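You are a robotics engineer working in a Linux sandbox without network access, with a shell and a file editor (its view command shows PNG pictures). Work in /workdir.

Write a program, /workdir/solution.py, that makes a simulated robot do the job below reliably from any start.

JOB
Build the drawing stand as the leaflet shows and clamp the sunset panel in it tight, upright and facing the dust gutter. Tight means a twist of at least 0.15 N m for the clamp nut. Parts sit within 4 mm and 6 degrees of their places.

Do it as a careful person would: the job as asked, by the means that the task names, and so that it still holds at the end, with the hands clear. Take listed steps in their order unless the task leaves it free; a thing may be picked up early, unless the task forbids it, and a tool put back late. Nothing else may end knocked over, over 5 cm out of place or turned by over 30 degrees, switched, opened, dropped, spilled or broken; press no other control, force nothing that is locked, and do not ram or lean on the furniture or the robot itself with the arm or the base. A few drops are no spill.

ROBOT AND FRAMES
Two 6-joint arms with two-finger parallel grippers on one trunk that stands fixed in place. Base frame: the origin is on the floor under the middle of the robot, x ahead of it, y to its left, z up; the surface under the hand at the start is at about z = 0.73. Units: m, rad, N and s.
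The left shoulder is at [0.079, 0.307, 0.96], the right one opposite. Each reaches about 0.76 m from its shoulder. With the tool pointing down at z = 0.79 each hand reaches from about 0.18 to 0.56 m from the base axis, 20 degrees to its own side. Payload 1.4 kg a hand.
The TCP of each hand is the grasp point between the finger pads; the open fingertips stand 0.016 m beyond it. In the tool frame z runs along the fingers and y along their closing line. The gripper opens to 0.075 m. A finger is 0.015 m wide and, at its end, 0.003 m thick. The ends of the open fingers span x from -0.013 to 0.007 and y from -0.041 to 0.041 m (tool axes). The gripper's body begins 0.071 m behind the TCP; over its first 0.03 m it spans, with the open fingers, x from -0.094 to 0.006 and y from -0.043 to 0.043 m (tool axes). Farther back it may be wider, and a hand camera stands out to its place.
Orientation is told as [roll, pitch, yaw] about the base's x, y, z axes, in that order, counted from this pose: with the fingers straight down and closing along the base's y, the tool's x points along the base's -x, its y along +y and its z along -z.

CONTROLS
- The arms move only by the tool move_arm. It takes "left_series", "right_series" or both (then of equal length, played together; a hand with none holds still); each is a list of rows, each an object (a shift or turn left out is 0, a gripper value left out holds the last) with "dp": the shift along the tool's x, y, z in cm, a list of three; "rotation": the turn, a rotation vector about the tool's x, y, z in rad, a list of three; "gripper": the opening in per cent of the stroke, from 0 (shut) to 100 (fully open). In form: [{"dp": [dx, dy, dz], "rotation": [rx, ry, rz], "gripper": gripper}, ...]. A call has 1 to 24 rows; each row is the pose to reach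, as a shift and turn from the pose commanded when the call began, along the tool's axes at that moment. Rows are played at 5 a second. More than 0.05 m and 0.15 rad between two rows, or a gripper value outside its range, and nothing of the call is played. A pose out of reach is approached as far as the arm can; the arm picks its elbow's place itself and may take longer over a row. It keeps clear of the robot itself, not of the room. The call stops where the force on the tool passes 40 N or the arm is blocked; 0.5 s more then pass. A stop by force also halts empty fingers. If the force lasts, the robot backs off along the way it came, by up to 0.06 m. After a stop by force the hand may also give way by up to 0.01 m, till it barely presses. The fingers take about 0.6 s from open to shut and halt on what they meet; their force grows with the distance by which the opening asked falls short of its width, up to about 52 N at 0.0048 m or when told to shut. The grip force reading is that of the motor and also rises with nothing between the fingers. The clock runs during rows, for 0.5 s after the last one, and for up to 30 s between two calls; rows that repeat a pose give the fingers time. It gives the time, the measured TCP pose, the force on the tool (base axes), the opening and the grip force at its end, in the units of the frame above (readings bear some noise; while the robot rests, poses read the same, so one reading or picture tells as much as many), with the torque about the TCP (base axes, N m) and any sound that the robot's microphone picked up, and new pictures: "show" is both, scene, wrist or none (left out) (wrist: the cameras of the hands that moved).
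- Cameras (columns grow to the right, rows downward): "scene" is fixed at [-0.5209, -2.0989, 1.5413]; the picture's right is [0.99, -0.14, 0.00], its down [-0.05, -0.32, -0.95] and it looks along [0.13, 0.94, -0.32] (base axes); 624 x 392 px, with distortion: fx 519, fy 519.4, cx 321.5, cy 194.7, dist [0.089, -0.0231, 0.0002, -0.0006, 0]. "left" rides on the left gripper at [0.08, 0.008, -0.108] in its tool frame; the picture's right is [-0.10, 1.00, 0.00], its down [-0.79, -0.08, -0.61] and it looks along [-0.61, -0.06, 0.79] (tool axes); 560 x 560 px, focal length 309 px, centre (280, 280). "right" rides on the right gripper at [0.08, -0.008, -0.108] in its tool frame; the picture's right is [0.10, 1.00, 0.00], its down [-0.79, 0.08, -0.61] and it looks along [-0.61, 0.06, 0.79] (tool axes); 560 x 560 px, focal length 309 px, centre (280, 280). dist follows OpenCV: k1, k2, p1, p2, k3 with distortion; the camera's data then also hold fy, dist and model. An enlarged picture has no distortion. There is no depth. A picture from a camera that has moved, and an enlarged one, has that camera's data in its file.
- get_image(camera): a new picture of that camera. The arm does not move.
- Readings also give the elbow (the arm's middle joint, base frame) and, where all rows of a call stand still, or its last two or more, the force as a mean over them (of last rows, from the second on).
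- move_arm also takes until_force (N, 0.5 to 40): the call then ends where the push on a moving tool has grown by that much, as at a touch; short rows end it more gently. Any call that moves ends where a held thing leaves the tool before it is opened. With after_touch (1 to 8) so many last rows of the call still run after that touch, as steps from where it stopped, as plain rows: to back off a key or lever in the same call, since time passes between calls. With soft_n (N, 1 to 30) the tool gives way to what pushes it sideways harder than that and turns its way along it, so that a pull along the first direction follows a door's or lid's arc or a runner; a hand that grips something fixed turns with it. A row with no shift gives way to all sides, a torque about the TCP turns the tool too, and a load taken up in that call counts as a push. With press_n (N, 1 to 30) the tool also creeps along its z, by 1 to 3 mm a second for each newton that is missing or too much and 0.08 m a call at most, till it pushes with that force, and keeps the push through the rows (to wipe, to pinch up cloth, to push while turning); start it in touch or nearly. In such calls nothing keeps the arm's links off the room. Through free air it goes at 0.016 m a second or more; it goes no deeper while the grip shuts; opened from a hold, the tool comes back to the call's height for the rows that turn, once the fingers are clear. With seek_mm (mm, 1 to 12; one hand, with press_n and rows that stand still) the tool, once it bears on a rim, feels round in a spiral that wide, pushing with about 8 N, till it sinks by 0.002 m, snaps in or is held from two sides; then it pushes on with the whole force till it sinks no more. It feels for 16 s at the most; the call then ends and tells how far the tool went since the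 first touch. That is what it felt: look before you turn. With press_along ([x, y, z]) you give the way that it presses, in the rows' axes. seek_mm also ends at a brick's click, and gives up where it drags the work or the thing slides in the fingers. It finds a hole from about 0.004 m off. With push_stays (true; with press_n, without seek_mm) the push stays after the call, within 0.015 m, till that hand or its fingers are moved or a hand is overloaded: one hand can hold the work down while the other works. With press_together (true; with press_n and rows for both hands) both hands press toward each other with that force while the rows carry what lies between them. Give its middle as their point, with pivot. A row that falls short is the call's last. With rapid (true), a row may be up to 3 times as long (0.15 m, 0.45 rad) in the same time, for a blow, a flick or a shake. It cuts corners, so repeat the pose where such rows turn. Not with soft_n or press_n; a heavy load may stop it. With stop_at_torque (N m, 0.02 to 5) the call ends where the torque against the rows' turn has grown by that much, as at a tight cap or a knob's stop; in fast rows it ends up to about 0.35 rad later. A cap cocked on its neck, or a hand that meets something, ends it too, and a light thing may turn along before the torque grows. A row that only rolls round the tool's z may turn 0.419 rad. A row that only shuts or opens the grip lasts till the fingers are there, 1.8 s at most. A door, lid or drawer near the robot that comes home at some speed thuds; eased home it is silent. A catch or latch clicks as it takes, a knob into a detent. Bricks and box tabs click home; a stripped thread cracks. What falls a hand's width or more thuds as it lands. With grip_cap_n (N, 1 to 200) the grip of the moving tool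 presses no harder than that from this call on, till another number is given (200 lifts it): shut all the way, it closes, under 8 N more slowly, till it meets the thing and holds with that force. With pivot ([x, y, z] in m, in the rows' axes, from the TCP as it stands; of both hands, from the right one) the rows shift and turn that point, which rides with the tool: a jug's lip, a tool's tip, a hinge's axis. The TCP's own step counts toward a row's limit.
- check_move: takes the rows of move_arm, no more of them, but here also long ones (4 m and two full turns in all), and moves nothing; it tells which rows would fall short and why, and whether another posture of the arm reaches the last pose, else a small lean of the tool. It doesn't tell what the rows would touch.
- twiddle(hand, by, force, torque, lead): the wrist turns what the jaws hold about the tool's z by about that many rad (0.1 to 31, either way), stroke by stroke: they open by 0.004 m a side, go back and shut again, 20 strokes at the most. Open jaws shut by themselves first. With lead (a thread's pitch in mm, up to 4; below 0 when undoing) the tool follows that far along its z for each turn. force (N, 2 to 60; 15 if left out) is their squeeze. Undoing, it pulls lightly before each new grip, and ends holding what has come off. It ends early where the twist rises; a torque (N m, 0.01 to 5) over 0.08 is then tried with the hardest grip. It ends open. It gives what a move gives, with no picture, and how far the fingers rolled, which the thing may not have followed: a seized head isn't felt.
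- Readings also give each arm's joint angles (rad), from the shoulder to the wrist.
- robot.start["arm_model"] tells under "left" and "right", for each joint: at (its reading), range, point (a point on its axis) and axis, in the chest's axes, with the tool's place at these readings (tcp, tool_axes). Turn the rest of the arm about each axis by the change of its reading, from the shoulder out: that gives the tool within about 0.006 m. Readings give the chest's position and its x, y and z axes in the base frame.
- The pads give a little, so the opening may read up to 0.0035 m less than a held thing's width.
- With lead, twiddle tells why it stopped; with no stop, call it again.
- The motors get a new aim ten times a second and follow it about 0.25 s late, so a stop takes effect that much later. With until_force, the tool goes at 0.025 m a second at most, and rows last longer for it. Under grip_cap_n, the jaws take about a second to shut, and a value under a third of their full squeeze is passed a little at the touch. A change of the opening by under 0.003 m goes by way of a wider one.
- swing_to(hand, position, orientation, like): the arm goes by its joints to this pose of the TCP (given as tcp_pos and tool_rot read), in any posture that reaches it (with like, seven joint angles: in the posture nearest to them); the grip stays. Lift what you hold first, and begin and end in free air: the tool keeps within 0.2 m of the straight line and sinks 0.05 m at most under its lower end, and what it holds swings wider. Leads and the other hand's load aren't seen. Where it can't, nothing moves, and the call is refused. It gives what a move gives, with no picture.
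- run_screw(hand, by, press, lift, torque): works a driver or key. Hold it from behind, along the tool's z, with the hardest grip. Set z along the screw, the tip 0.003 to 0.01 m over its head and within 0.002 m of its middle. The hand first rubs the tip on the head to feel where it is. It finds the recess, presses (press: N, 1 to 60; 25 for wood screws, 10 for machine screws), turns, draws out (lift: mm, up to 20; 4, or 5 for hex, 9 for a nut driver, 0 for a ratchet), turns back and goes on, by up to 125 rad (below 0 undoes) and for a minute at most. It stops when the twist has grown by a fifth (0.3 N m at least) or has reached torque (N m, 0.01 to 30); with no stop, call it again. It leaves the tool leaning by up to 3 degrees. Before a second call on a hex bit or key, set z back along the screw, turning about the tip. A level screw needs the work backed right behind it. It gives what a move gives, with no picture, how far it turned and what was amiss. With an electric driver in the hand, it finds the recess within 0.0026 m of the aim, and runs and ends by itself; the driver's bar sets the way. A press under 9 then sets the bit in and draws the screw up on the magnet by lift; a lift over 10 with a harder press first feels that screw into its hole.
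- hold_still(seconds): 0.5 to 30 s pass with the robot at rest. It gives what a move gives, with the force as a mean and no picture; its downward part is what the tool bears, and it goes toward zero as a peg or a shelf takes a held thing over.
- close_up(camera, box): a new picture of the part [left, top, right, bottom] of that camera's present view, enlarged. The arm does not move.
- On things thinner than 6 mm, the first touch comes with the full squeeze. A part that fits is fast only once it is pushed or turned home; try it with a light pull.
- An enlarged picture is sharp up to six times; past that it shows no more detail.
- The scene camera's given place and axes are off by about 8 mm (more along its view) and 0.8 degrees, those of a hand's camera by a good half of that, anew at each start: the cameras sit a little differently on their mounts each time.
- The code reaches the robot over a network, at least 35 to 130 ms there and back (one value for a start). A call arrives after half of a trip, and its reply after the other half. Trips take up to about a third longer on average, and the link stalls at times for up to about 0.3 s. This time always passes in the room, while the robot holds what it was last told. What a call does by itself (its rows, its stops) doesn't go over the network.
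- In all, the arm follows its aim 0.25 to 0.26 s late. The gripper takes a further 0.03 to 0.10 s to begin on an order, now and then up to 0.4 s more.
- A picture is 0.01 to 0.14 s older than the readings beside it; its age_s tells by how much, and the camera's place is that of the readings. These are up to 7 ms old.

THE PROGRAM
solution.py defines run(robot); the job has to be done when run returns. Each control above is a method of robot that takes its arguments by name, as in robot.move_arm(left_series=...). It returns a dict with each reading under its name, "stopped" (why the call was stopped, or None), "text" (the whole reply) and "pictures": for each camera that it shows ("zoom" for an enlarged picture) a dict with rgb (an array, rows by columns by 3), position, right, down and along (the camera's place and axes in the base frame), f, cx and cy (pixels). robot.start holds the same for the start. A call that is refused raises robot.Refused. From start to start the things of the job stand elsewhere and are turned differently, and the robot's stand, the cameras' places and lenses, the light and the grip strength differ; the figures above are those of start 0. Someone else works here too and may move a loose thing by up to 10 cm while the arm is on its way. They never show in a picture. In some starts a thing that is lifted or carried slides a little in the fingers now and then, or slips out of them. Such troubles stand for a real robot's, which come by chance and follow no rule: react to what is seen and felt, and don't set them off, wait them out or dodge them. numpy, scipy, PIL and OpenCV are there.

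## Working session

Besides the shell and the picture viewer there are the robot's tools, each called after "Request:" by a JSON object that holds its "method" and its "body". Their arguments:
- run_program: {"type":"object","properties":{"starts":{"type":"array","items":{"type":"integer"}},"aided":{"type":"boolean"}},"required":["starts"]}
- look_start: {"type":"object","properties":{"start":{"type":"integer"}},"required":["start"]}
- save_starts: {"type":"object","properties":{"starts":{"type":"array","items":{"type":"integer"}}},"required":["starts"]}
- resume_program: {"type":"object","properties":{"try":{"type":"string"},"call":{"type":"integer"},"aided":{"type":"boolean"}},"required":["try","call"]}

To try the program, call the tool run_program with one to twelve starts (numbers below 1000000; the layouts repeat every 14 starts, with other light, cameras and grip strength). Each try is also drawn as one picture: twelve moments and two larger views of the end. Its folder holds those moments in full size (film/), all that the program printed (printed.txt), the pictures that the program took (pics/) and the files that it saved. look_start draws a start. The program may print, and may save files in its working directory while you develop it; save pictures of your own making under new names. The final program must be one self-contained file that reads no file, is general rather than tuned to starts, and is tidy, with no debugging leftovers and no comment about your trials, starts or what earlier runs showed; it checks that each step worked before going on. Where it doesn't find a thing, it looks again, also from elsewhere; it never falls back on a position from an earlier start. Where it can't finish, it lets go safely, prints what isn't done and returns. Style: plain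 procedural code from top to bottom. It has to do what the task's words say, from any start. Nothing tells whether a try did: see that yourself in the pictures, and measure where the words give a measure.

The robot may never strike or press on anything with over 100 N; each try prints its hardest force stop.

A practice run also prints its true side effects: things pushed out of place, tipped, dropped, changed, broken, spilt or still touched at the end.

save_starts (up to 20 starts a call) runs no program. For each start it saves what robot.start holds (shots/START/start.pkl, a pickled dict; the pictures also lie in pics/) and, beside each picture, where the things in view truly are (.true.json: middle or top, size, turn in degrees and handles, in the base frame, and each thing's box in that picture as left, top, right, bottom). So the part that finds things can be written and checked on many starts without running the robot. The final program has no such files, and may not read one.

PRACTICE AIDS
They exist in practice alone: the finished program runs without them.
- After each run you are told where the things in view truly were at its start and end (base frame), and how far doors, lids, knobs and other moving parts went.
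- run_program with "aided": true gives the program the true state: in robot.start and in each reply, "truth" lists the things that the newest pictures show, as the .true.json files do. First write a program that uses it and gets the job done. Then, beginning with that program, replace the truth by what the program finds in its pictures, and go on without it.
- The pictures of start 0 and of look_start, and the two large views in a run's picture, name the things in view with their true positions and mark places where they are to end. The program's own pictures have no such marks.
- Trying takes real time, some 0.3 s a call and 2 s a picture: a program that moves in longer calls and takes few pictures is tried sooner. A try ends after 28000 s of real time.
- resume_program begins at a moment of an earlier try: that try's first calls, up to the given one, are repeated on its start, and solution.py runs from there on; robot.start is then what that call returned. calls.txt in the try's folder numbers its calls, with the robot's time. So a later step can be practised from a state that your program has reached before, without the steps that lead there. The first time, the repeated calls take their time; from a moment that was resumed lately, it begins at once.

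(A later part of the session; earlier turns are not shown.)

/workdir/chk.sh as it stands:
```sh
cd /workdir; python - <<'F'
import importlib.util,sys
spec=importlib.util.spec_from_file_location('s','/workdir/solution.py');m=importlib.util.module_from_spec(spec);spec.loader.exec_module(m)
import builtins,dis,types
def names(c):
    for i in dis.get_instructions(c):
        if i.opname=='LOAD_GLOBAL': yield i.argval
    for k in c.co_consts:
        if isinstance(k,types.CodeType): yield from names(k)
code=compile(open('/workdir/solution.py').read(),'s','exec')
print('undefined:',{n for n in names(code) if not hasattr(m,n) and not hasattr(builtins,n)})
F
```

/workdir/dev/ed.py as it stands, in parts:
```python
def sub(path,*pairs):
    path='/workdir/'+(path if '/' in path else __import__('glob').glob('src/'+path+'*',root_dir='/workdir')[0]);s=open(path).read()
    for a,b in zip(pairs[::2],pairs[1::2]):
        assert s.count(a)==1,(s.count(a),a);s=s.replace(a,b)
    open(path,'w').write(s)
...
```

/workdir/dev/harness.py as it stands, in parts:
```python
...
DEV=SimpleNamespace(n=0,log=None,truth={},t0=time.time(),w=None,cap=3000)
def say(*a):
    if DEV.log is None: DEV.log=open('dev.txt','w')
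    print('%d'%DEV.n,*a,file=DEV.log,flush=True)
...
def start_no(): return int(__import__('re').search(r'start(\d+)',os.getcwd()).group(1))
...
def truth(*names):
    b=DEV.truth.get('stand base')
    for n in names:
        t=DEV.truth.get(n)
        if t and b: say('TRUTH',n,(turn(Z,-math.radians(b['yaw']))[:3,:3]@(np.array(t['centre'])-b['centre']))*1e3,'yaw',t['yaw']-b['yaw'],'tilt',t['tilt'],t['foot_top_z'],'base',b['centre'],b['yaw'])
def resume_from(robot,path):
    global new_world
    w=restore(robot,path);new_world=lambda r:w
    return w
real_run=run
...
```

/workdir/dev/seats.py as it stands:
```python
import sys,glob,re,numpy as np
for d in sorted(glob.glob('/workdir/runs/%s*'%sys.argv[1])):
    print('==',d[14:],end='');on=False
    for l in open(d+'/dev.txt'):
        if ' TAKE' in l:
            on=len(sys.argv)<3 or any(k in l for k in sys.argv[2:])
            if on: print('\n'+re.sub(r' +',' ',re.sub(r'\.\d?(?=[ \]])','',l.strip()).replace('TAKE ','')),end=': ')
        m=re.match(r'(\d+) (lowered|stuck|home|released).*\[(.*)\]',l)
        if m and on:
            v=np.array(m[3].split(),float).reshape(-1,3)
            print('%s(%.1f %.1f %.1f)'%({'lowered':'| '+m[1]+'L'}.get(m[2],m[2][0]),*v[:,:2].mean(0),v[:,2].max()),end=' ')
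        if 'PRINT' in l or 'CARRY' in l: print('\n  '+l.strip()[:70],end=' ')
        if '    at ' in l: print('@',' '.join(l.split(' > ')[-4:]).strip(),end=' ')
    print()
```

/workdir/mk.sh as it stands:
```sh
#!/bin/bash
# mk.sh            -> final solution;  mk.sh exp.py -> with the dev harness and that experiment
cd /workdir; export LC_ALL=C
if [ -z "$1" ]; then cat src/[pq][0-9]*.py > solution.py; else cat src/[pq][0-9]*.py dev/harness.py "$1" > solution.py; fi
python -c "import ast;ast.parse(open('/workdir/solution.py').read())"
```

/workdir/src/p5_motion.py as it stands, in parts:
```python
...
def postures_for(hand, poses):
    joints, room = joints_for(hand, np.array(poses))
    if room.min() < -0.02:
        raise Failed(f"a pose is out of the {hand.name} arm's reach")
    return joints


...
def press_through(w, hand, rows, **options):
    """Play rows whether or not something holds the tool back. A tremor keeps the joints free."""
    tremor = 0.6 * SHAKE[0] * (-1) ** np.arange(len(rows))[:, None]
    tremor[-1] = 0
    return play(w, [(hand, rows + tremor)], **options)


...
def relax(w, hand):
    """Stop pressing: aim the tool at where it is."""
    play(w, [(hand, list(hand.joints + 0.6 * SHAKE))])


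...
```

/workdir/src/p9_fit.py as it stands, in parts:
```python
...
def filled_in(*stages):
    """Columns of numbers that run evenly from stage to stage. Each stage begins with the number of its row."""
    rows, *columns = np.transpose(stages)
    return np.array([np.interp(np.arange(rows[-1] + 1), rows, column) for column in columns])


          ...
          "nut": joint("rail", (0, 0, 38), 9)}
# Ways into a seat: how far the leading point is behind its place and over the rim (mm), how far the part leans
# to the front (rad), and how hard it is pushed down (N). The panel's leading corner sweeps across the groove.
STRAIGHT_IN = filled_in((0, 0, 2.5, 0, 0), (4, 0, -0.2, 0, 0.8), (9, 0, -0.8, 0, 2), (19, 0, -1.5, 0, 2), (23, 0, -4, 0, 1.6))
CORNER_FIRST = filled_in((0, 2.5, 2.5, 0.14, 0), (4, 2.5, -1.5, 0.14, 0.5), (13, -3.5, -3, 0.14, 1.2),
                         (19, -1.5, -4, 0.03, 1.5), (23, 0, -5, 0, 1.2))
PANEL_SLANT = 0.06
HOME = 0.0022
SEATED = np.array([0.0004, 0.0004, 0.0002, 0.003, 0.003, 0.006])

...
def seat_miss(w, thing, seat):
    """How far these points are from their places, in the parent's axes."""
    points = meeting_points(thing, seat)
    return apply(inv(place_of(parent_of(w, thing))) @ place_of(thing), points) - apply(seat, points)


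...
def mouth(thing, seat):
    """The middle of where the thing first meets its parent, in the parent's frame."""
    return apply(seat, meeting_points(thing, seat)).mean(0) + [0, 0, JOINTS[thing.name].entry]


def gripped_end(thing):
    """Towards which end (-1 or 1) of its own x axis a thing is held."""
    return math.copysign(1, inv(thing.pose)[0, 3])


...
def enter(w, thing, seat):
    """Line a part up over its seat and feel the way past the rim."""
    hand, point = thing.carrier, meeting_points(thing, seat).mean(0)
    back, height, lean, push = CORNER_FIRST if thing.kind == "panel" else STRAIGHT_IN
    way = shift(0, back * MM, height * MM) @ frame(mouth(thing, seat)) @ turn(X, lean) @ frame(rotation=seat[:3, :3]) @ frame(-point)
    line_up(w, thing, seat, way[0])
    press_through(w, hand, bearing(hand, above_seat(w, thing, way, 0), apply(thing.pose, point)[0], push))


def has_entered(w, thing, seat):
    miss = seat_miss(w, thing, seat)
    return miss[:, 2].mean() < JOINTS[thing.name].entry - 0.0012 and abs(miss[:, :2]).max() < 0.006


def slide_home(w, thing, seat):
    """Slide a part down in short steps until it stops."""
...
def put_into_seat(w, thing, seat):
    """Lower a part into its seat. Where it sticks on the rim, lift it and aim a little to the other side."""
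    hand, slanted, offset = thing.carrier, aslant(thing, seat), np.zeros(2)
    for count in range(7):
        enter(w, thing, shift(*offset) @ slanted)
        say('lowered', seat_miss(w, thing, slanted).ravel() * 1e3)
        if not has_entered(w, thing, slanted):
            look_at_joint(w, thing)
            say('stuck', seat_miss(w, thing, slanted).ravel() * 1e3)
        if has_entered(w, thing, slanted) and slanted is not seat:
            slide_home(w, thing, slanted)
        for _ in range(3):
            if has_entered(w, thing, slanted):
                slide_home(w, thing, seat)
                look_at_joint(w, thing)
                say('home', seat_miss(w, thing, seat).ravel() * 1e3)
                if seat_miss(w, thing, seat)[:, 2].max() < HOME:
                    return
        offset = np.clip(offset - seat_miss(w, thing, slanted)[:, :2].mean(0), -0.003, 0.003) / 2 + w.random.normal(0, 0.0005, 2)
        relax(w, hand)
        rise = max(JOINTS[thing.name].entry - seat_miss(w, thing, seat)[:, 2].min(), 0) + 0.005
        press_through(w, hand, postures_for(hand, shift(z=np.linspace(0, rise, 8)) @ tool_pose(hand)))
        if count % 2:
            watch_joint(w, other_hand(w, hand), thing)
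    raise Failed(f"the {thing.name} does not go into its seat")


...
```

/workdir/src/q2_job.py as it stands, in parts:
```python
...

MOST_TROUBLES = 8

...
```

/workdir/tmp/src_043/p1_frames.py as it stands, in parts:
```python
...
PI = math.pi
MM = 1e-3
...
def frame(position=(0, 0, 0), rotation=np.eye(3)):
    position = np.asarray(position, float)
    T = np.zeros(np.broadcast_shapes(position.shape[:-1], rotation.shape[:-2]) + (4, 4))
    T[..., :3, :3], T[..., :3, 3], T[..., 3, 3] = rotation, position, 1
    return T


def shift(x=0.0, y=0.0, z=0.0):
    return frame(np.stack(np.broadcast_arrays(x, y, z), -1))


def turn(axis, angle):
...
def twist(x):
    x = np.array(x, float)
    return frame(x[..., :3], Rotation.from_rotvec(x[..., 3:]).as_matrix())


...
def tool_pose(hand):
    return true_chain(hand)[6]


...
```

```bash
cd /workdir; ls runs | tail -8; sed -n '/^394 /,/^446 /p' runs/044_start28/dev.txt | cut -c1-220
```

```text
043_start25
043_start27
043_start28
043_start34
044_start26
044_start27
044_start28
044_start34
394 LOOK l f550 rail 94,94/5/167 panel 61,56/1/52 post2 68,64/8/58 block 72,46/0/25 post1 82,75/3/45 clamp 80,59/2/45
394 released True [ 0.1  1.9 -0.8  0.1  1.9 -1.   0.1  2.4  0.6  0.1  2.4  0.4]
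394 CHECKPOINT 394 real 926s
394 STEP ['panel']
394 TAKE panel right [  86.9    0.    59.     0.  1047.2    0. ] skew 0.50 cost 2.2 True
395  mv l14 p[ 278.8  379.7 1071. ] F[ 1.1  0.3 -0.8] M[0.06, -0.08, 0.03] w75.2 g0   
395  route 0.015 [ 970 1009  908  849] 0.2s
396  mv r16 p[ 642.9 -332.8  850.6] F[-4.9  2.9  1.1] M[-0.08, 0.02, 0.01] w34.4 g0   
397  mv r1 p[ 642.9 -332.3  850.9] F[ 0.7 -0.6 -0.7] M[-0.02, -0.01, 0.0] w75.2 g0   
398 LOOK r f309 block 96,92/1/56 panel 84,81/0/101
399  mv r5 p[ 652.1 -318.4  825.3] F[-0.6  0.   1.5] M[0.0, 0.01, 0.01] w40.8 g0   
400 LOOK r f309 block 97,90/1/40 panel 87,85/0/85
401  mv r11 p[ 656.8 -308.   805.8] F[-5.1  2.2  1.2] M[-0.02, 0.0, 0.02] w40.8 g0   
402  mv r21 p[ 602.7 -302.1  804. ] F[-0.1  0.7  0.5] M[-0.03, -0.01, -0.02] w22.0 g0   
403  mv r1 p[ 603.  -301.8  804.1] F[ 2.1 -1.2 -0.1] M[-0.02, -0.05, 0.0] w5.6 g52   
404  mv r4 p[ 602.5 -301.7  833.2] F[ 6.  -3.5 -3.7] M[-0.08, 0.0, 0.02] w5.6 g52   
405 LOOK r f309 !block 21,20/1/70 board 97,66/1/46 panel 92,83/5/71
405 in hand [  0.1   0.    0.2 -40.2   1.3  18.2]
405  route 0.015 [ 833 1044  861] 9.8s
406  mv r24 p[ 309.6 -189.5  860.3] F[ 0.5  0.4 -0.3] M[-0.15, 0.06, 0.02] w5.6 g52   
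407 LOOK r f309 base 91,67/2/57 ledge 98,88/1/74 gutter 86,77/0/37 !post2 50,44/8/67 board 98,76/1/59 !post1 92,83/24/56 rail 77,81/15/54 panel 95,84/1/72
408  mv r13 p[ 349.5 -189.1  852.8] F[ 1.8 -1.2 -2.7] M[-0.13, -0.03, 0.01] w5.6 g52   
409  mv l14 p[272.7 -58.  973.1] F[-1.2  3.1 -1.3] M[-0.04, 0.0, -0.03] w75.2 g0   
410 LOOK r f309 base 95,91/1/81 ledge 88,80/2/44 gutter 69,63/5/94 post2 60,33/1/25 board 97,89/1/39 rail 86,84/1/59 panel 97,84/0/73
411 LOOK l f502 ledge 99,97/1/128 base 81,76/0/27 clamp 92,90/1/53 panel 74,66/4/132 gutter 100,80/0/52
411 BIAS [ 0. -0.  0. -0.  0. -0.]
412  mv r15 p[ 343.5 -192.2  847.7] F[ 0.4 -0.3 -2.3] M[-0.1, -0.05, 0.0] w5.6 g52   
413 LOOK r f309 base 97,95/2/87 ledge 83,80/1/65 gutter 63,72/2/130 board 97,81/2/46 !post2 52,28/4/44 panel 97,84/1/72 rail 81,82/1/74
414 LOOK l f477 ledge 94,91/1/138 rail 85,75/5/41 panel 92,83/3/135 base 94,88/1/34 clamp 90,83/0/54 gutter 100,83/0/58
415  mv r10 p[ 344.9 -191.4  843.5] F[-0.1  0.9 -0.9] M[-0.12, -0.01, 0.01] w5.6 g52   
416  mv r8 p[ 344.5 -191.   844. ] F[-0.5  0.4 -1.5] M[-0.11, -0.06, -0.05] w5.6 g52   
417 LOOK r f309 base 97,91/1/81 ledge 94,92/1/72 gutter 63,71/2/128 board 100,81/0/38 post2 58,42/3/41 panel 98,84/3/72 rail 84,81/1/69
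418 LOOK l f486 ledge 94,92/1/157 rail 70,54/2/30 base 96,88/0/27 clamp 91,87/0/56 gutter 100,80/0/52 panel 66,60/4/136
419  mv r10 p[ 344.8 -193.4  846.1] F[-0.1 -0.1 -2.9] M[-0.13, 0.0, 0.02] w5.6 g52   
420  mv r8 p[ 342.8 -193.8  845.7] F[ 1.7 -1.8 -3.5] M[-0.08, 0.01, 0.0] w5.6 g52   
421  mv r8 p[ 343.8 -193.2  846. ] F[ 0.9 -0.2 -2.4] M[-0.11, 0.01, 0.01] w5.6 g52   
422 LOOK r f309 base 95,82/1/92 ledge 89,85/1/66 gutter 62,68/2/130 board 97,81/1/47 post2 56,28/2/44 panel 98,84/0/70 clamp 97,88/3/35 rail 81,80/1/71
423 LOOK l f480 ledge 96,93/1/137 rail 89,83/1/47 panel 69,57/2/137 base 91,82/0/34 clamp 94,87/0/55 gutter 100,83/0/57
424  mv r24 p[ 349.9 -193.1  840.2] F[-1.7  1.   0. ] M[-0.12, -0.01, -0.02] w5.6 g52   
424 lowered [-0.  -0.1 11.  -0.  -0.1 11. ]
425  mv r7 p[ 349.9 -193.1  841. ] F[ 0.5  0.1 -2.1] M[-0.07, -0.01, -0.01] w5.6 g52   
426  mv r5 p[ 349.6 -192.5  838.7] F[-0.9  1.   0.8] M[-0.1, 0.0, -0.1] w5.6 g52   
426 slide [-1.  -0.9  9.6 -0.9 -0.9  9.6]
427  mv r7 p[ 349.9 -193.   839.6] F[ 1.5 -0.8 -2. ] M[-0.1, 0.03, -0.01] w5.6 g52   
428  mv r5 p[ 349.6 -189.9  841.2] F[-0.4  0.4  0.9] M[0.06, 0.03, 0.06] w5.6 g52   
428 slide [ 0.5 -0.5 12.2  0.5 -0.5 12.2  0.5 -0.5 12.2  0.5 -0.5 12.2]
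429  mv r5 p[ 349.1 -188.8  840.3] F[ 2.  -2.4  1.5] M[-0.09, 0.01, 0.02] w5.6 g52   
429 slide [-1.4  0.2 13.9 -1.4  0.2 13.9 -1.5 -1.1 11.3 -1.4 -1.1 11.3]
430 LOOK r f309 base 91,73/0/79 ledge 62,53/1/45 gutter 70,64/3/94 board 100,84/0/35 panel 97,84/1/71 rail 81,77/2/37
431 LOOK l f517 ledge 93,88/2/129 base 100,93/0/27 panel 82,66/5/104 clamp 94,87/6/53 gutter 100,75/0/52
431 home [-0.3  0.7 13.8 -0.3  0.7 13.7 -0.4 -0.6 10.6 -0.3 -0.6 10.5]
432  mv r7 p[ 350.4 -190.   840.9] F[-0.8  0.2 -0.4] M[-0.14, 0.0, -0.03] w5.6 g52   
433  mv r5 p[ 350.  -189.1  840.8] F[-0.9  0.2  2.5] M[-0.04, 0.02, 0.05] w5.6 g52   
433 slide [-0.2  0.4 13.2 -0.2  0.4 13.2 -0.2 -0.3 11.5 -0.2 -0.3 11.4]
434 LOOK r f309 ledge 87,81/2/65 base 90,88/8/76 gutter 79,75/3/94 board 92,78/0/40 panel 94,84/0/70 rail 62,48/3/32
435 LOOK l f523 ledge 90,84/1/128 panel 87,76/2/106 clamp 94,87/1/51 gutter 100,75/0/50
435 home [ 0.   2.6 12.7  0.   2.6 12.6 -0.   1.4 11.9  0.   1.4 11.8]
436  mv r7 p[ 350.4 -189.8  841.5] F[ 0.4 -0.1 -2.5] M[-0.09, 0.04, -0.02] w5.6 g52   
437  mv r5 p[ 348.9 -189.3  840.1] F[-0.8  0.3  2.3] M[0.0, -0.01, 0.05] w5.6 g52   
437 slide [-0.6  2.  13.  -0.6  2.  13.  -0.6  0.9 11.7 -0.6  0.9 11.7]
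438 LOOK r f309 base 92,84/4/82 ledge 94,86/6/51 gutter 81,76/0/95 board 89,59/0/38 panel 97,84/1/71 !rail 47,41/0/36
439 LOOK l f517 ledge 92,88/1/129 rail 56,52/1/25 base 100,85/1/18 panel 84,70/3/105 clamp 94,87/0/52 gutter 100,75/1/52
439 home [-0.5  0.6 12.7 -0.5  0.6 12.8 -0.5 -0.3 11.4 -0.5 -0.3 11.4]
440  mv r7 p[ 349.3 -189.7  840.9] F[-0.5 -0.3 -1.6] M[-0.13, -0.01, 0.04] w5.6 g52   
441  mv r8 p[ 348.5 -189.6  849.4] F[ 2.6 -1.  -3. ] M[-0.17, -0.01, 0.04] w5.6 g52   
442  mv r14 p[ 344.  -194.   846.8] F[ 0.2 -1.1 -2.7] M[-0.13, -0.02, 0.03] w5.6 g51   
443 LOOK r f309 base 94,82/2/94 ledge 66,61/1/68 gutter 58,66/2/131 board 100,83/1/44 post2 59,28/4/44 panel 98,84/0/72 rail 91,86/1/71
444 LOOK l f480 ledge 92,88/1/142 rail 86,76/3/50 panel 66,57/3/136 base 100,94/0/32 clamp 94,87/2/55 gutter 100,83/1/57
445  mv r24 p[ 350.8 -194.1  841. ] F[-1.8  1.   0.6] M[-0.17, 0.0, -0.01] w5.6 g52   
445 lowered [ 0.9 -0.6 11.6  1.  -0.6 11.6]
446  mv r7 p[ 351.1 -194.1  841.9] F[-1.1  1.4  0.2] M[-0.16, -0.03, 0.01] w5.6 g52   
```

```bash
cd /workdir; cat src/p2_models.py; cat src/p4_edges.py
```

```text
# ---------------------------------------------------------------- shapes of the things (mm)
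# An edge sample is a point, its edge's direction, for the outline of a round thing the signed radius, and a weight:
# the edges on which a thing stands blur into its shadow and count for little.

def line(a, b, count):
    a, b = np.array(a, float), np.array(b, float)
    t = np.arange(1, count + 1)[:, None] / (count + 1)
    return np.c_[a + t * (b - a), np.tile((b - a) / norm(b - a), (count, 1)), 0 * t, 0 * t + (0.15 if a[2] == b[2] == 0 else 1)]


def rectangle(x0, x1, y0, y1, z, nx, ny):
    return np.vstack([line((x0, y, z), (x1, y, z), nx) for y in (y0, y1)]
                     + [line((x, y0, z), (x, y1, z), ny) for x in (x0, x1)])


def cuboid(box, nx, ny, nz):
    return np.vstack([rectangle(*box[:4], z, nx, ny) for z in box[4:]]
                     + [line((x, y, box[4]), (x, y, box[5]), nz) for x in box[:2] for y in box[2:4]])


def circle(x, y, z, radius, count):
    a = np.arange(count) * 2 * PI / count
    return np.c_[x + radius * np.cos(a), y + radius * np.sin(a), z + 0 * a, -np.sin(a), np.cos(a), 0 * a, 0 * a, 1 + 0 * a]


def rod(x, y, z0, z1, radius, count):
    return np.vstack([line((x, y, z0), (x, y, z1), count) + [0, 0, 0, 0, 0, 0, r, 0] for r in (-radius, radius)])


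def carve(box, pockets):
    """Boxes that fill a box but for its pockets (x0, x1, y0, y1, floor)."""
    xs = sorted({*box[0:2], *(v for p in pockets for v in p[0:2])})
    ys = sorted({*box[2:4], *(v for p in pockets for v in p[2:4])})
    boxes = []
    for y0, y1 in zip(ys, ys[1:]):
        for x0, x1 in zip(xs, xs[1:]):
            top = min([box[5]] + [p[4] for p in pockets if p[0] <= x0 < p[1] and p[2] <= y0 < p[3]])
            if boxes and boxes[-1][1:] == [x0, y0, y1, box[4], top]:
                boxes[-1][1] = x1
            elif top > box[4]:
                boxes.append([x0, x1, y0, y1, box[4], top])
    return boxes


def shape(edges, boxes):
    boxes = np.array(boxes, float).reshape(-1, 3, 2) * MM
    return SimpleNamespace(edges=np.vstack(edges) * [MM, MM, MM, 1, 1, 1, MM, 1], boxes=boxes,
                           bounds=np.c_[boxes[:, :, 0].min(0), boxes[:, :, 1].max(0)])


def base_shape():
    body, recess = [-120, 120, -65, 65, 0, 30], [-101.2, 101.2, -53.2, -16.8, 25.5]
    mortises = [[x - 9.5, x + 9.5, 34.5, 45.5, 8] for x in (-70, 70)]
    edges = [cuboid(body, 30, 18, 5), rectangle(*recess[:4], 30, 24, 6), rectangle(*recess, 12, 3)]
    edges += [rectangle(*m[:4], 30, 7, 5) for m in mortises] + [rod(x, 5, 30, 40, 3, 4) for x in (-80, 80)]
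    return shape(edges, carve(body, mortises + [recess]) + [[x - 2, x + 2, 3, 7, 30, 44] for x in (-80, 80)])


def post_shape():
    body = [-12.85, 12.85, -8.9, 8.9, -75, 75]
    edges = [cuboid(body, 7, 5, 24)]
    for s in (-1, 1):
        edges += [line((x, y, 75 * s), (x, y, 93.5 * s), 5) for x in (-9, 9) for y in (-5, 5)]
        edges.append(rectangle(-7.5, 7.5, -3.5, 3.5, 95 * s, 5, 2))
    return shape(edges, [body, [-9, 9, -5, 5, -93.5, 93.5], [-7.5, 7.5, -3.5, 3.5, -95, 95]])


def ledge_shape():
    body, groove = [-100, 100, -18, 18, 0, 24], [-92.2, 92.2, 6.45, 13.55, 8.5]
    edges = [cuboid(body, 28, 8, 5), rectangle(*groove[:4], 24, 26, 2)]
    return shape(edges + [circle(x, -7, 24, 3.6, 12) for x in (-80, 80)], carve(body, [groove]))


def gutter_shape():
    body = [-99.5, 99.5, -16.5, 16.5, 0, 19.5]
    return shape([cuboid(body, 36, 8, 4), rectangle(-97.7, 97.7, -14.3, 14.3, 2, 14, 8)], carve(body, [[-98.5, 98.5, -15.5, 15.5, 2]]))


def rail_shape():
    body, mortises = [-95, 95, -11, 11, 0, 22], [[x - 9.5, x + 9.5, -5.5, 5.5, 0] for x in (-70, 70)]
    edges = [cuboid(body, 30, 6, 6), rod(0, 0, 22, 45, 3, 8)] + [rectangle(*m[:4], 22, 6, 4) for m in mortises]
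    return shape(edges, carve(body, mortises) + [[-2, 2, -2, 2, 22, 47]])


def panel_shape():
    body, picture_sides = [-90, 90, -3, 3, 0, 163], [line((x, -3, 1), (x, -3, 162), 30) for x in (-88.3, 88.3)]
    return shape([cuboid(body, 30, 0, 30)] + picture_sides, [body])


def clamp_shape():
    plate = [-25, 25, -26.5, 26.5, 12, 22]
    edges = [rectangle(*plate[:4], 22, 14, 14), rectangle(*plate[:4], 0, 14, 0), circle(0, 7.6, 22, 3.7, 14)]
    edges += [line((x, y, 0), (x, y, 22), 6) for x in plate[:2] for y in plate[2:4]]
    edges += [line((x, -10, 12), (x, 18, 12), 8) for x in plate[:2]]
    return shape(edges, [plate, [-25, 25, -26.5, -23.5, 0, 12], [-25, 25, 21.5, 26.5, 0, 12]])


def nut_shape():
    edges = [circle(0, 0, 14, 13.2, 24), circle(0, 0, 14, 4.2, 12), circle(0, 0, 4, 13.5, 24), circle(0, 0, 0, 9.2, 16),
             rod(0, 0, 4, 14, 13.7, 4)]
    corners = 12.8 * np.exp(1j * np.radians([15, 30, 45, 60, 75]))
    return shape(edges, [[-c.real, c.real, -c.imag, c.imag, 4, 14] for c in corners] + [[-8, 8, -4, 4, 0, 4], [-4, 4, -8, 8, 0, 4]])


def block_shape():
    body = [-70, 70, -35, 35, 0, 28]
    return shape([cuboid(body, 24, 12, 6)], carve(body, [[-70, 70, -3.5, 3.5, 8]]))


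def board_shape():
    """Only the near half of the drawing board is used; its frame lies in the middle of its front edge."""
    edges = [line((-370, 0, z), (370, 0, z), 80) for z in (0, 9)] + [line((x, 0, 9), (x, 260, 9), 30) for x in (-370, 370)]
    return shape(edges, [[-370, 370, 0, 490, 0, 9]])


FINGER_Z = np.array([16, 11, 5, -3, -11, -22, -35, -47, -60])
FINGER_BACK = np.interp(-FINGER_Z, [-16, -5, 37, 52], [-5, -15.5, -54, -94])
FINGER_THICK = np.interp(-FINGER_Z, [-16, -7, 0, 11, 47], [3, 4.4, 5.5, 7.5, 22])


def finger_edges(width):
    """The outline of both fingers as their camera sees it, in the tool's frame."""
    half, edges = width / 2 / MM, []
    for s in (-1, 1):
        edges += [line((5.3, s * (half + 4.4), 6.8), (5.5, s * (half + 7.45), -11.2), 8),
                  line((5.5, s * (half + 7.45), -11.2), (5.9, s * (half + 22.2), -47.2), 16),
                  line((6.7, s * (half + 0.5), 13.55), (6.7, s * (half + 2.5), 13.55), 4),
                  line((-15.45, s * half, 4.8), (-53.85, s * (half + 2.6), -37.2), 20)]
    return np.vstack(edges) * [MM, MM, MM, 1, 1, 1, MM, 1]


def gripper_boxes(width):
    half, boxes = width / 2 / MM, [[-94, 6, -60, 60, -88, -60]]
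    for k, s in itertools.product(range(1, len(FINGER_Z)), (-1, 1)):
        boxes.append([FINGER_BACK[k], 7, *sorted((s * half, s * (half + FINGER_THICK[k]))), FINGER_Z[k], FINGER_Z[k - 1]])
    return np.array(boxes).reshape(-1, 3, 2) * MM


SHAPES = {"base": base_shape(), "post 1": post_shape(), "post 2": post_shape(), "ledge": ledge_shape(),
          "gutter": gutter_shape(), "rail": rail_shape(), "panel": panel_shape(), "clamp": clamp_shape(),
          "nut": nut_shape(), "block": block_shape(), "board": board_shape()}
# The turns that leave a thing as it was, and how the things rest that do not lie on their underside.
SYMMETRIES = {kind: turn(Z, np.arange(count) * 2 * PI / count) for kind, count in
              dict(base=1, ledge=1, gutter=2, rail=2, panel=1, clamp=1, nut=24, block=2, board=1).items()}
SYMMETRIES["post"] = np.array([np.eye(4), turn(X, PI), turn(Y, PI), turn(Z, PI)])
RESTING = {"post": shift(z=0.009) @ turn(X, PI / 2), "panel": shift(z=0.008)}


# ---------------------------------------------------------------- following things by their edges

DIRECTIONS = 12
EDGE_NOISE = 0.3
SHAPE_NOISE = 0.0002
INDEPENDENT_EDGES = 40


def new_view(w, hand, picture):
    """Gradients and edge pixels of a picture and, for each direction, the distance (quarter pixels) to such an edge."""
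    light = cv2.GaussianBlur((picture["rgb"].astype(np.float32) / 255) ** 2.2, (0, 0), 0.7)
    gx, gy = (cv2.Scharr(351 * (light + 0.004) ** 0.227, -1, k, 1 - k) / 2 for k in (1, 0))
    edge = cv2.Canny(gx.astype(np.int16), gy.astype(np.int16), 40, 70, L2gradient=True) > 0
    angle = np.arctan2(*(cv2.blur(product.sum(2), (3, 3)) for product in (2 * gx * gy, gx * gx - gy * gy))) / 2
    distance = []
    for k in range(DIRECTIONS):
        alike = edge & (abs((angle * DIRECTIONS / PI - k + DIRECTIONS / 2) % DIRECTIONS - DIRECTIONS / 2) < 1.2)
        distance.append(np.minimum(4 * cv2.distanceTransform((~alike).astype(np.uint8), cv2.DIST_L2, 3), 255))
    pixels = np.argwhere(edge)[:, ::-1]
    return SimpleNamespace(hand=hand, postures=[h.joints for h in w.hands], picture=picture, f=picture["f"], size=len(light),
                           centre=np.array([picture["cx"], picture["cy"]]) - 0.5, distance=np.array(distance, np.uint8),
                           edge_pixels=np.stack([pixels, pixels + np.c_[-np.sin(angle[edge]), np.cos(angle[edge])]], 1),
                           gradients=[cv2.Scharr(light, -1, k, 1 - k) / 32 for k in (1, 0)],
                           gain=80 * (cv2.GaussianBlur(light, (0, 0), 1.5) + 0.004) ** -0.773,
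                           tint=np.median(tints(picture["rgb"][::8, ::8]), (0, 1)))


def tints(rgb):
    """The logarithms of red and of green over blue."""
    return np.log((rgb[..., :2] + 4.0) / (rgb[..., 2:] + 4.0))


def sector_of(normals):
    return np.rint(np.arctan2(normals[..., 1], normals[..., 0]) * DIRECTIONS / PI).astype(int) % DIRECTIONS


def project(view, points):
    return view.f * points[..., :2] / np.maximum(points[..., 2:], 0.01) + view.centre


def pixel_of(view, uv):
    """Rows and columns for picture points, kept inside the picture."""
    uv = np.clip(uv + 0.5, 0, view.size - 1).astype(int)
    return uv[..., 1], uv[..., 0]


def hidden_by(points, T, boxes, margin):
    """Which points (camera frame) lie behind the boxes of a thing at T (camera frame)."""
    eye = inv(T)[:3, 3]
    rays = (points @ T[:3, :3])[:, None] + 1e-12
    t0, t1 = (boxes[:, :, 0] - margin - eye) / rays, (boxes[:, :, 1] + margin - eye) / rays
    enter, leave = np.minimum(t0, t1).max(2), np.maximum(t0, t1).min(2)
    end = 1 - 3 * max(margin, 0) / norm(points, axis=1)[:, None]
    return ((enter < leave) & (enter < end) & (leave > 0)).any(1)


def sight_blockers(w, hand, item):
    """Everything but the item that may hide it from the hand's camera, as poses with boxes."""
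    to_camera = inv(camera_pose(hand))
    blockers = [(to_camera @ place_of(t), t.shape.boxes) for t in known(w) if t is not item]
    blockers += [(to_camera @ tool_pose(h), gripper_boxes(h.width)) for h in w.hands]
    return blockers + [(to_camera, PLATFORM)]


def in_sight(view, points, blockers):
    uv = project(view, points)
    seen = (points[:, 2] > 0.03) & (uv > 4).all(1) & (uv < view.size - 5).all(1)
    for T, boxes in blockers:
        seen[seen] = ~hidden_by(points[seen], T, boxes, 0.0007)
    return seen


def visible_edges(view, form, T, blockers):
    """Points and weighted directions (the thing's frame) of the edge samples in sight with the thing at T."""
    points, along, radius = form.edges[:, :3], form.edges[:, 3:6], form.edges[:, 6:7]
    rays = points - inv(T)[:3, 3]
    across = np.cross(rays / norm(rays, axis=1)[:, None], along)
    points = points + radius * across / (norm(across, axis=1)[:, None] + 1e-9)
    seen = in_sight(view, apply(T, points), blockers) & (norm(across, axis=1) > 0.25)
    seen[seen] = ~hidden_by(apply(T, points[seen]), T, form.boxes, -0.0001)
    return points[seen], (along * form.edges[:, 7:])[seen]


def edge_normals(view, T, points, along):
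    uv = project(view, apply(T, points))
    step = project(view, apply(T, points + 1e-4 * along)) - uv
    return uv, step[..., ::-1] * [-1, 1] / (norm(step, axis=-1)[..., None] + 1e-12)


def find_edges(view, uv, normals, radius):
    """How far along each normal the likeliest edge lies, and how clear it is (0 to 1)."""
    steps, tangents = np.arange(-radius - 1, radius + 1.1, 0.5), normals[:, ::-1] * [1, -1]
    across, along, gain = 0, 0, view.gain[pixel_of(view, uv)][:, None] / 3
    for side in (-1.2, 0, 1.2):
        at = ((uv + side * tangents)[:, None] + steps[:, None] * normals[:, None]).astype(np.float32)
        gx, gy = (cv2.remap(g, at, None, cv2.INTER_CUBIC) * gain for g in view.gradients)
        across = across + gx * normals[:, None, :1] + gy * normals[:, None, 1:]
        along = along + gx * tangents[:, None, :1] + gy * tangents[:, None, 1:]
    across, along = norm(across, axis=2), norm(along, axis=2)[:, 1:-1]
    before, peak, after, steps = across[:, :-2], across[:, 1:-1], across[:, 2:], steps[1:-1]
    merit = (peak >= before) * (peak > after) * (peak > 2.5) * (peak > 2 * along) * np.sqrt(peak)
    merit = merit * np.exp(-0.5 * (steps / (0.6 * radius)) ** 2)
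    best = np.arange(len(uv)), merit.argmax(1)
    before, peak, after = before[best], peak[best], after[best]
    fine = np.clip(0.25 * (before - after) / (before - 2 * peak + after - 1e-9), -0.5, 0.5)
    return steps[best[1]] + fine, (merit[best] > 0) * peak / (peak + 6)


def edge_jacobian(view, T, points, normals):
    seen = apply(T, points)
    depth = seen[:, 2:]
    pull = view.f / depth * np.c_[normals, -(normals * seen[:, :2]).sum(1)[:, None] / depth] @ T[:3, :3]
    return np.c_[pull, np.cross(points, pull)]


def edge_weights(J, along):
    """The information in each sample: the picture and the shape both err, and neighbouring samples err alike."""
    noise = EDGE_NOISE ** 2 + (SHAPE_NOISE * norm(J[:, :3], axis=1)) ** 2
    return norm(along, axis=1) * min(0.5, INDEPENDENT_EDGES / len(J)) / noise


def refine_pose(view, form, expected, spread, change, blockers):
    """Pull a shape onto the nearest edges, starting at `expected` changed by a twist."""
    prior = inv(spread)
    for k, radius in enumerate((4, 3, 2, 2)):
        T = expected @ twist(change)
        if k % 2 == 0:
            points, along = visible_edges(view, form, T, blockers)
        if len(points) < 15:
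            return None
        uv, normals = edge_normals(view, T, points, along)
        offset, clarity = find_edges(view, uv, normals, radius)
        found = uv + offset[:, None] * normals
        for _ in range(3):
            miss = ((found - project(view, apply(T, points))) * normals).sum(1)
            J = edge_jacobian(view, T, points, normals)
            off = miss / np.hypot(1, 2 * SHAPE_NOISE * norm(J[:, :3], axis=1))
            weight = clarity / (1 + (off / (0.3 * radius)) ** 2) ** 2 * edge_weights(J, along)
            information = J.T @ (J * weight[:, None])
            T = T @ twist(np.linalg.solve(information + prior, J.T @ (weight * miss) - prior @ change))
            change = untwist(inv(expected) @ T)
    match = (np.sqrt(clarity) * np.exp(-0.5 * (off / 0.7) ** 2)).mean()
    surprise, met = change @ prior @ change, (abs(off) < 0.9) & (clarity > 0)
    crossing = (abs(along) < 0.7) * norm(along, axis=1)[:, None]
    return SimpleNamespace(change=change, information=information, count=len(points), surprise=surprise, share=met.mean(),
                           support=((met @ crossing + 2) / (crossing.sum(0) + 3)).min(), merit=match - 0.004 * surprise)


def likely_changes(w, view, points, along, expected, spread):
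    """A few twists, within the spread, that bring edge samples near to edges: a swarm that narrows step by step."""
    pick = w.random.permutation(len(points))[:90]
    points, along = points[pick], along[pick]
    root = np.linalg.cholesky(spread)
    effect = edge_jacobian(view, expected, points, edge_normals(view, expected, points, along)[1]) @ root
    _, pixels, axes = np.linalg.svd(effect / math.sqrt(len(points)), full_matrices=False)
    root, blur = root @ axes.T, pixels[0] / 2
    swarm = w.random.normal(size=(int(np.clip(120 * pixels[1], 200, 2500)), 6)) * 1.3
    while blur > 0.5:
        uv, normals = edge_normals(view, expected @ twist(swarm @ root.T), points, along)
        distance = view.distance[(sector_of(normals), *pixel_of(view, uv))] / 4
        merit = (1 / (1 + (distance / max(blur, 1.2)) ** 2)).mean(1) - 0.003 * (swarm ** 2).sum(1)
        ranked, leaders = swarm[np.argsort(-merit)], []
        while len(ranked) and len(leaders) < 16:
            leaders.append(ranked[0])
            ranked = ranked[norm((ranked - ranked[0]) * pixels, axis=1) > max(0.7 * blur, 1.5)]
        blur *= 0.62
        if blur <= 0.5:
            return list(np.array(leaders[:3]) @ root.T)
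        parents = np.array(leaders)[(len(leaders) * w.random.random(min(len(swarm), 900)) ** 2).astype(int)]
        swarm = np.r_[leaders, parents + w.random.normal(size=parents.shape) * np.minimum(0.6, blur / pixels)]
    return []


def fit_shape(w, view, form, expected, spread, blockers):
    """The best fit of a shape that is expected at a pose in the camera with this covariance, or None."""
    points, along = visible_edges(view, form, expected, blockers)
    if len(points) < 15:
        return None
    starts = [np.zeros(6)] + likely_changes(w, view, points, along, expected, spread)
    fits = [refine_pose(view, form, expected, spread, change, blockers) for change in starts]
    return max((fit for fit in fits if fit), key=lambda fit: fit.merit, default=None)


def fit_thing(w, view, thing):
    expected, G = as_seen(w, view.hand, thing)
    fit = fit_shape(w, view, thing.shape, expected, G @ w.cov @ G.T, sight_blockers(w, view.hand, thing))
    if fit:
        fit.G = G
    return fit


def follow_fingers(w, view):
    """Learn from the fingers' outline how the camera sits on the hand. Tells whether it was clear."""
    expected, G = as_seen(w, view.hand, view.hand)
    form = SimpleNamespace(edges=finger_edges(view.hand.width), boxes=np.zeros((0, 3, 2)))
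    fit = fit_shape(w, view, form, expected, G @ w.cov @ G.T, [])
    if fit is None or fit.share < 0.6:
        return False
    learn(w, G, fit.change, fit.information)
    return True
```

```bash
cd /workdir/dev; cat ed.py; python - <<'E'
from ed import *
sub('p9','''# Ways into a seat: how far the leading point is behind its place and over the rim (mm), how far the part leans
# to the front (rad), and how hard it is pushed down (N). The panel's leading corner sweeps across the groove.
STRAIGHT_IN = filled_in((0, 0, 2.5, 0, 0), (4, 0, -0.2, 0, 0.8), (9, 0, -0.8, 0, 2), (19, 0, -1.5, 0, 2), (23, 0, -4, 0, 1.6))
CORNER_FIRST = filled_in((0, 2.5, 2.5, 0.14, 0), (4, 2.5, -1.5, 0.14, 0.5), (13, -3.5, -3, 0.14, 1.2),
                         (19, -1.5, -4, 0.03, 1.5), (23, 0, -5, 0, 1.2))
PANEL_SLANT = 0.06
HOME = 0.0022
''','''# Ways into a seat: how far the leading point is drawn towards the hand, sways to and fro, and is over the rim (mm);
# how far the part leans to the front (rad), and how hard it is pushed down (N).
# The panel's leading corner sways until it catches in the groove, and is then drawn to the groove's end.
STRAIGHT_IN = filled_in((0, 0, 0, 2.5, 0, 0), (4, 0, 0, -0.2, 0, 0.8), (9, 0, 0, -0.8, 0, 2), (19, 0, 0, -1.5, 0, 2),
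                        (23, 0, 0, -4, 0, 1.6))
CORNER_FIRST = filled_in((0, -4, 0, 4.5, 0.14, 0), (2, -4, 4.5, 4, 0.14, 0), (56, -4, 4.5, -2.5, 0.14, 0),
                         (60, -4, 0, -3.5, 0.05, 0), (68, 4, 0, -4, 0, 0), (71, 4, 0, -5, 0, 1))
PANEL_SLANT = 0.08
''',
'''    back, height, lean, push = CORNER_FIRST if thing.kind == "panel" else STRAIGHT_IN
    way = shift(0, back * MM, height * MM) @ frame(mouth(thing, seat)) @ turn(X, lean) @ frame(rotation=seat[:3, :3]) @ frame(-point)
''','''    drawn, sway, height, lean, push = CORNER_FIRST if thing.kind == "panel" else STRAIGHT_IN
    way = shift(gripped_end(thing) * drawn * MM, sway * np.sin(np.arange(len(sway)) * PI / 4) * MM, height * MM)
    way = way @ frame(mouth(thing, seat)) @ turn(X, lean) @ frame(rotation=seat[:3, :3]) @ frame(-point)
''',
'''abs(miss[:, :2]).max() < 0.006''','''abs(miss[:, :2]).max() < 0.007''',
'''        for _ in range(3):
            if has_entered(w, thing, slanted):
                slide_home(w, thing, seat)''','''        for near_enough in (0.0022, 0.003, 0.004):
            if has_entered(w, thing, slanted):
                slide_home(w, thing, seat)''',
'''[:, 2].max() < HOME:''','''[:, 2].max() < near_enough:''',
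'''        offset = np.clip(offset - seat_miss(w, thing, slanted)[:, :2].mean(0), -0.003, 0.003) / 2 + w.random.normal(0, 0.0005, 2)
''','''        if slanted is seat:
            offset = np.clip(offset - seat_miss(w, thing, seat)[:, :2].mean(0), -0.003, 0.003) / 2 + w.random.normal(0, 0.0005, 2)
''')
sub('q2','MOST_TROUBLES = 8','MOST_TROUBLES = 16')
E
cat > e5.py <<'E'
_put=put_into_seat
def put_into_seat(w,thing,seat):
    for k in range(5 if thing.kind=='panel' else 0):
        b=w.random.uniform(-1,1,6)*[.002,.002,.001,0,0,.012]*(k>0);say('BIAS',b*1e3)
        DEV.bias=b;_put(w,thing,seat);truth('sunset panel');relax(w,thing.carrier)
        press_through(w,thing.carrier,postures_for(thing.carrier,shift(z=np.linspace(0,.024,8))@tool_pose(thing.carrier)))
    DEV.bias=np.zeros(6)
    _put(w,thing,seat)
DEV.bias=np.zeros(6)
_enter=enter
def enter(w,thing,seat): _enter(w,thing,seat@twist(DEV.bias))
def experiment(robot):
    DEV.cap=1500
    s=start_no()
    resume_from(robot,'../044_start%d/ck_%d.pkl'%(s,{27:506,28:394,34:391}[s]))
    real_run(robot)
E
ls ../runs/044_start27/ck_5* ../runs/044_start34/ck_39*; cd ..; ./mk.sh dev/e5.py; ./chk.sh; sed -n '390,396p' runs/044_start28/calls.txt | cut -c1-150
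```

```text
def sub(path,*pairs):
    path='/workdir/'+(path if '/' in path else __import__('glob').glob('src/'+path+'*',root_dir='/workdir')[0]);s=open(path).read()
    for a,b in zip(pairs[::2],pairs[1::2]):
        assert s.count(a)==1,(s.count(a),a);s=s.replace(a,b)
    open(path,'w').write(s)
def fn(path,name,new):
    import re
    path='/workdir/'+(path if '/' in path else __import__('glob').glob('src/'+path+'*',root_dir='/workdir')[0]);s=open(path).read()
    m=re.search(r'^def %s\(.*?(?=\n\n\n|\Z)'%name,s,re.S|re.M);assert m,name
    open(path,'w').write(s[:m.start()]+new.strip('\n')+s[m.end()+(0 if new.strip() else 3):])
../runs/044_start27/ck_504.pkl
../runs/044_start27/ck_506.pkl
../runs/044_start34/ck_391.pkl
undefined: set()
390 663.1 s close_up
391 664.8 s move_arm
392 666.7 s move_arm
393 666.8 s get_image
394 667.5 s close_up
395 672.1 s move_arm
396 676.0 s move_arm
```

Request:
{"method": "resume_program", "body": {"try": "044_start28", "call": 394, "aided": true}}

```text
start 28: the program ran to its end; ended at 1245 s after 283 calls; force stops 0; side effects: none; picture: runs/045_start28/film.png
truly, at the start (base frame, m): stand base middle [0.411, 0.019, 0.759], turned -160.0 degrees; stand post middle [0.467, -0.275, 0.748], turned -180.0 degrees; stand post middle [0.523, -0.275, 0.748], turned -180.0 degrees; head rail middle [0.579, -0.275, 0.762], turned -90.0 degrees; grooved ledge middle [0.409, 0.205, 0.749], turned -175.0 degrees; dust gutter middle [0.545, 0.235, 0.749], turned -90.0 degrees; sunset panel middle [0.659, -0.225, 0.829], turned -90.0 degrees; panel clamp middle [0.672, 0.112, 0.75], turned 14.0 degrees; clamp nut middle [0.592, -0.464, 0.737], turned 171.0 degrees; press nut middle [0.485, 0.4, 0.737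], turned -90.0 degrees; press nut middle [0.485, 0.47, 0.737], turned -90.0 degrees; rammer middle [0.552, 0.435, 0.756], turned -90.0 degrees; rammer middle [0.552, 0.383, 0.756], turned -90.0 degrees; rammer middle [0.552, 0.487, 0.756], turned -90.0 degrees; rammer holder middle [0.575, 0.435, 0.74], turned -90.0 degrees; rammer middle [0.598, 0.409, 0.756], turned -90.0 degrees
truly, at the end (base frame, m): stand base middle [0.327, -0.101, 0.752], turned -90.0 degrees; stand post middle [0.367, -0.17, 0.835], turned -91.0 degrees; stand post middle [0.367, -0.03, 0.835], turned -92.0 degrees; head rail middle [0.367, -0.1, 0.933], turned -90.0 degrees; grooved ledge middle [0.339, -0.101, 0.772], turned -90.0 degrees; dust gutter middle [0.291, -0.101, 0.765], turned 90.0 degrees; sunset panel middle [0.349, -0.101, 0.85], turned -90.0 degrees; panel clamp middle [0.359, -0.1, 0.931], turned -89.0 degrees; clamp nut middle [0.367, -0.1, 0.952], turned -146.0 degrees; slotted block middle [0.63, -0.219, 0.753], turned -109.0 degrees; press nut middle [0.485, 0.4, 0.737], turned -90.0 degrees; drawing board middle [0.682, -0.025, 0.734], turned -90.0 degrees; press nut middle [0.485, 0.47, 0.737], turned -90.0 degrees; rammer middle [0.552, 0.383, 0.756], turned -90.0 degrees; rammer middle [0.552, 0.487, 0.756], turned -90.0 degrees; rammer middle [0.598, 0.409, 0.756], turned -90.0 degrees
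py", line 2084, in tighten
    set_grip(w, hand, 0)
    ~~~~~~~~^^^^^^^^^^^^
  File "solution.py", line 1006, in set_grip
    play(w, [(hand, [aimed_joints(hand)])], opening, **options)
    ~~~~^^^^^^^^^^^^^^^^^^^^^^^^^^^^^^^^^^^^^^^^^^^^^^^^^^^^^^^
  File "solution.py", line 912, in play
    take_reading(w, w.robot.move_arm(**series, **options))
                    ~~~~~~~~~~~~~~~~^^^^^^^^^^^^^^^^^^^^^
  File "solution.py", line 2171, in call
    if time.time()-DEV.t0>DEV.cap: raise TimeoutError('dev cap')
                                   ^^^^^^^^^^^^^^^^^^^^^^^^^^^^^
TimeoutError: dev cap
```

Request:
{"method": "resume_program", "body": {"try": "044_start27", "call": 506, "aided": true}}

```text
start 27: the program ran to its end; ended at 1364 s after 237 calls; force stops 0; side effects: te panel is still touched; te post1 is still touched; picture: runs/046_start27/film.png
truly, at the start (base frame, m): stand base middle [0.525, 0.053, 0.761], turned 3.0 degrees; stand post middle [0.483, -0.192, 0.748], turned -179.0 degrees; stand post middle [0.539, -0.191, 0.748], turned -179.0 degrees; head rail middle [0.604, -0.332, 0.761], turned -81.0 degrees; grooved ledge middle [0.346, 0.259, 0.742], turned -126.0 degrees; dust gutter middle [0.484, 0.337, 0.749], turned 105.0 degrees; sunset panel middle [0.674, -0.138, 0.829], turned -89.0 degrees; panel clamp middle [0.673, 0.201, 0.75], turned 101.0 degrees; clamp nut middle [0.334, -0.026, 0.737], turned -49.0 degrees
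truly, at the end (base frame, m): stand base middle [0.332, -0.101, 0.752], turned -88.0 degrees; stand post middle [0.374, -0.17, 0.835], turned -89.0 degrees; stand post middle [0.371, -0.03, 0.835], turned -90.0 degrees; head rail middle [0.373, -0.1, 0.934], turned -89.0 degrees; grooved ledge middle [0.344, -0.1, 0.772], turned -88.0 degrees; dust gutter middle [0.296, -0.103, 0.765], turned -88.0 degrees; sunset panel middle [0.356, -0.092, 0.873], turned -89.0 degrees; panel clamp middle [0.673, 0.201, 0.75], turned 101.0 degrees; clamp nut middle [0.322, 0.09, 0.737], turned -60.0 degrees; slotted block middle [0.656, -0.138, 0.753], turned -78.0 degrees; drawing board middle [0.693, 0.062, 0.734], turned -89.0 degrees
^^^^^^^^^
  File "solution.py", line 1948, in put_into_seat
    relax(w, hand)
    ~~~~~^^^^^^^^^
  File "solution.py", line 1002, in relax
    play(w, [(hand, list(hand.joints + 0.6 * SHAKE))])
    ~~~~^^^^^^^^^^^^^^^^^^^^^^^^^^^^^^^^^^^^^^^^^^^^^^
  File "solution.py", line 912, in play
    take_reading(w, w.robot.move_arm(**series, **options))
                    ~~~~~~~~~~~~~~~~^^^^^^^^^^^^^^^^^^^^^
  File "solution.py", line 2171, in call
    if time.time()-DEV.t0>DEV.cap: raise TimeoutError('dev cap')
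                                   ^^^^^^^^^^^^^^^^^^^^^^^^^^^^^
TimeoutError: dev cap
```

```bash
cd /workdir; python dev/seats.py 045 ; python dev/seats.py 046; grep -E "BIAS|TRUTH|PRINT|END" runs/045*/dev.txt runs/046*/dev.txt | cut -c1-200
```

```text
== 045_start28
394 panel right [ 86 0 59 0 1047 0 ] skew 0.50 cost 2 True: | 419L(2.7 0.1 12.5) h(-1.2 -0.4 5.3) h(-1.1 -0.2 4.4) h(-1.9 -0.1 1.8) | 447L(1.7 -1.6 13.3) h(0.5 -0.7 -0.0) | 464L(1.4 -0.2 12.1) h(0.7 0.1 -0.1) | 481L(2.3 -1.2 13.0) h(1.6 -0.5 0.4) | 502L(4.6 3.2 15.8) s(5.5 3.8 15.7) | 518L(4.1 3.2 15.3) s(4.1 3.8 15.6) | 529L(2.8 1.4 14.0) h(0.5 -0.2 1.2) | 546L(1.9 1.0 13.4) h(-0.6 -0.2 1.4) r(0.0 -0.2 -1.3) 
559 clamp left [ -4 0 18 0 -872 0 ] skew 0.00 cost 0 True: | 580L(-2.0 -2.4 17.8) h(-0.4 -0.6 0.4) r(-0.6 -0.2 -0.0) 
590 nut right [ 0 1 18 -137 137 1566] skew 0.00 cost 0 True: | 611L(0.2 -1.5 3.2) h(0.3 -0.5 -0.7) r(0.2 0.1 0.3) 
== 046_start27
506 panel left [ -90 0 72 0 -1309 0 ] skew 0.40 cost 2 True: | 532L(-3.0 -0.8 11.4) h(-1.6 -1.1 3.3) h(1.5 0.0 3.0) h(2.0 -0.4 3.0) | 558L(0.0 3.7 18.6) s(0.8 5.7 17.7) | 577L(-0.5 4.2 17.3) s(0.9 6.5 17.2) | 591L(-1.8 4.2 15.9) s(0.6 3.6 17.0) | 610L(-4.2 -0.1 11.9) h(1.5 -1.1 2.4) h(2.0 -0.2 2.1) | 643L(-2.5 -2.3 11.2) h(-0.6 -0.8 0.3) | 664L(-1.2 4.7 15.5) s(1.1 6.4 16.6) | 682L(-1.9 4.3 15.7) s(0.6 7.3 16.3) | 693L(-0.9 4.7 15.6) s(0.6 6.1 15.8) | 704L(-1.1 5.0 16.0) s(0.2 6.1 15.6) | 726L(-1.4 4.6 14.9) s(-0.2 5.4 15.7) | 741L(-1.8 5.5 15.6) s(-0.6 6.9 15.8) 
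runs/045_start28/dev.txt:412 BIAS [-0. -0.  0. -0.  0.  0.]
runs/045_start28/dev.txt:436 TRUTH sunset panel [-1. 22. 99.] yaw 0.0 tilt 1 [0.768, 0.934] base [0.327, -0.101, 0.752] -90.0
runs/045_start28/dev.txt:438 BIAS [-0.  -1.9  0.7 -0.  -0.   0. ]
runs/045_start28/dev.txt:456 TRUTH sunset panel [ 0. 22. 98.] yaw 0.0 tilt 0 [0.768, 0.931] base [0.327, -0.101, 0.752] -90.0
runs/045_start28/dev.txt:458 BIAS [-0.3  0.1 -0.2  0.   0.  -7.5]
runs/045_start28/dev.txt:473 TRUTH sunset panel [ 1. 22. 98.] yaw 0.0 tilt 0 [0.768, 0.932] base [0.327, -0.101, 0.752] -90.0
runs/045_start28/dev.txt:475 BIAS [ 0.3 -1.5 -0.4 -0.   0.  -6.6]
runs/045_start28/dev.txt:490 TRUTH sunset panel [ 2. 21. 98.] yaw 0.0 tilt 0 [0.768, 0.932] base [0.327, -0.101, 0.752] -90.0
runs/045_start28/dev.txt:492 BIAS [ 1.8  1.5  0.6 -0.   0.   6. ]
runs/045_start28/dev.txt:538 TRUTH sunset panel [ 1. 22. 98.] yaw 0.0 tilt 0 [0.768, 0.931] base [0.327, -0.101, 0.752] -90.0
runs/045_start28/dev.txt:678 END real 1501s cpu 56
runs/046_start27/dev.txt:525 BIAS [ 0. -0. -0. -0.  0. -0.]
runs/046_start27/dev.txt:549 TRUTH sunset panel [ 1.8 24.  98. ] yaw -1.0 tilt 1 [0.768, 0.932] base [0.331, -0.101, 0.752] -88.0
runs/046_start27/dev.txt:551 BIAS [-0.1  0.4  0.6  0.  -0.  -7. ]
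runs/046_start27/dev.txt:623 TRUTH sunset panel [ 1.8 24.  98. ] yaw 0.0 tilt 0 [0.768, 0.932] base [0.331, -0.101, 0.752] -88.0
runs/046_start27/dev.txt:625 BIAS [ 2.  -1.6  0.5 -0.  -0.   7.2]
runs/046_start27/dev.txt:652 TRUTH sunset panel [-1.2 23.1 98. ] yaw 0.0 tilt 0 [0.768, 0.931] base [0.331, -0.101, 0.752] -88.0
runs/046_start27/dev.txt:654 BIAS [-0.2  1.5 -0.9  0.   0.  -8.2]
runs/046_start27/dev.txt:744 END real 1502s cpu 54
```

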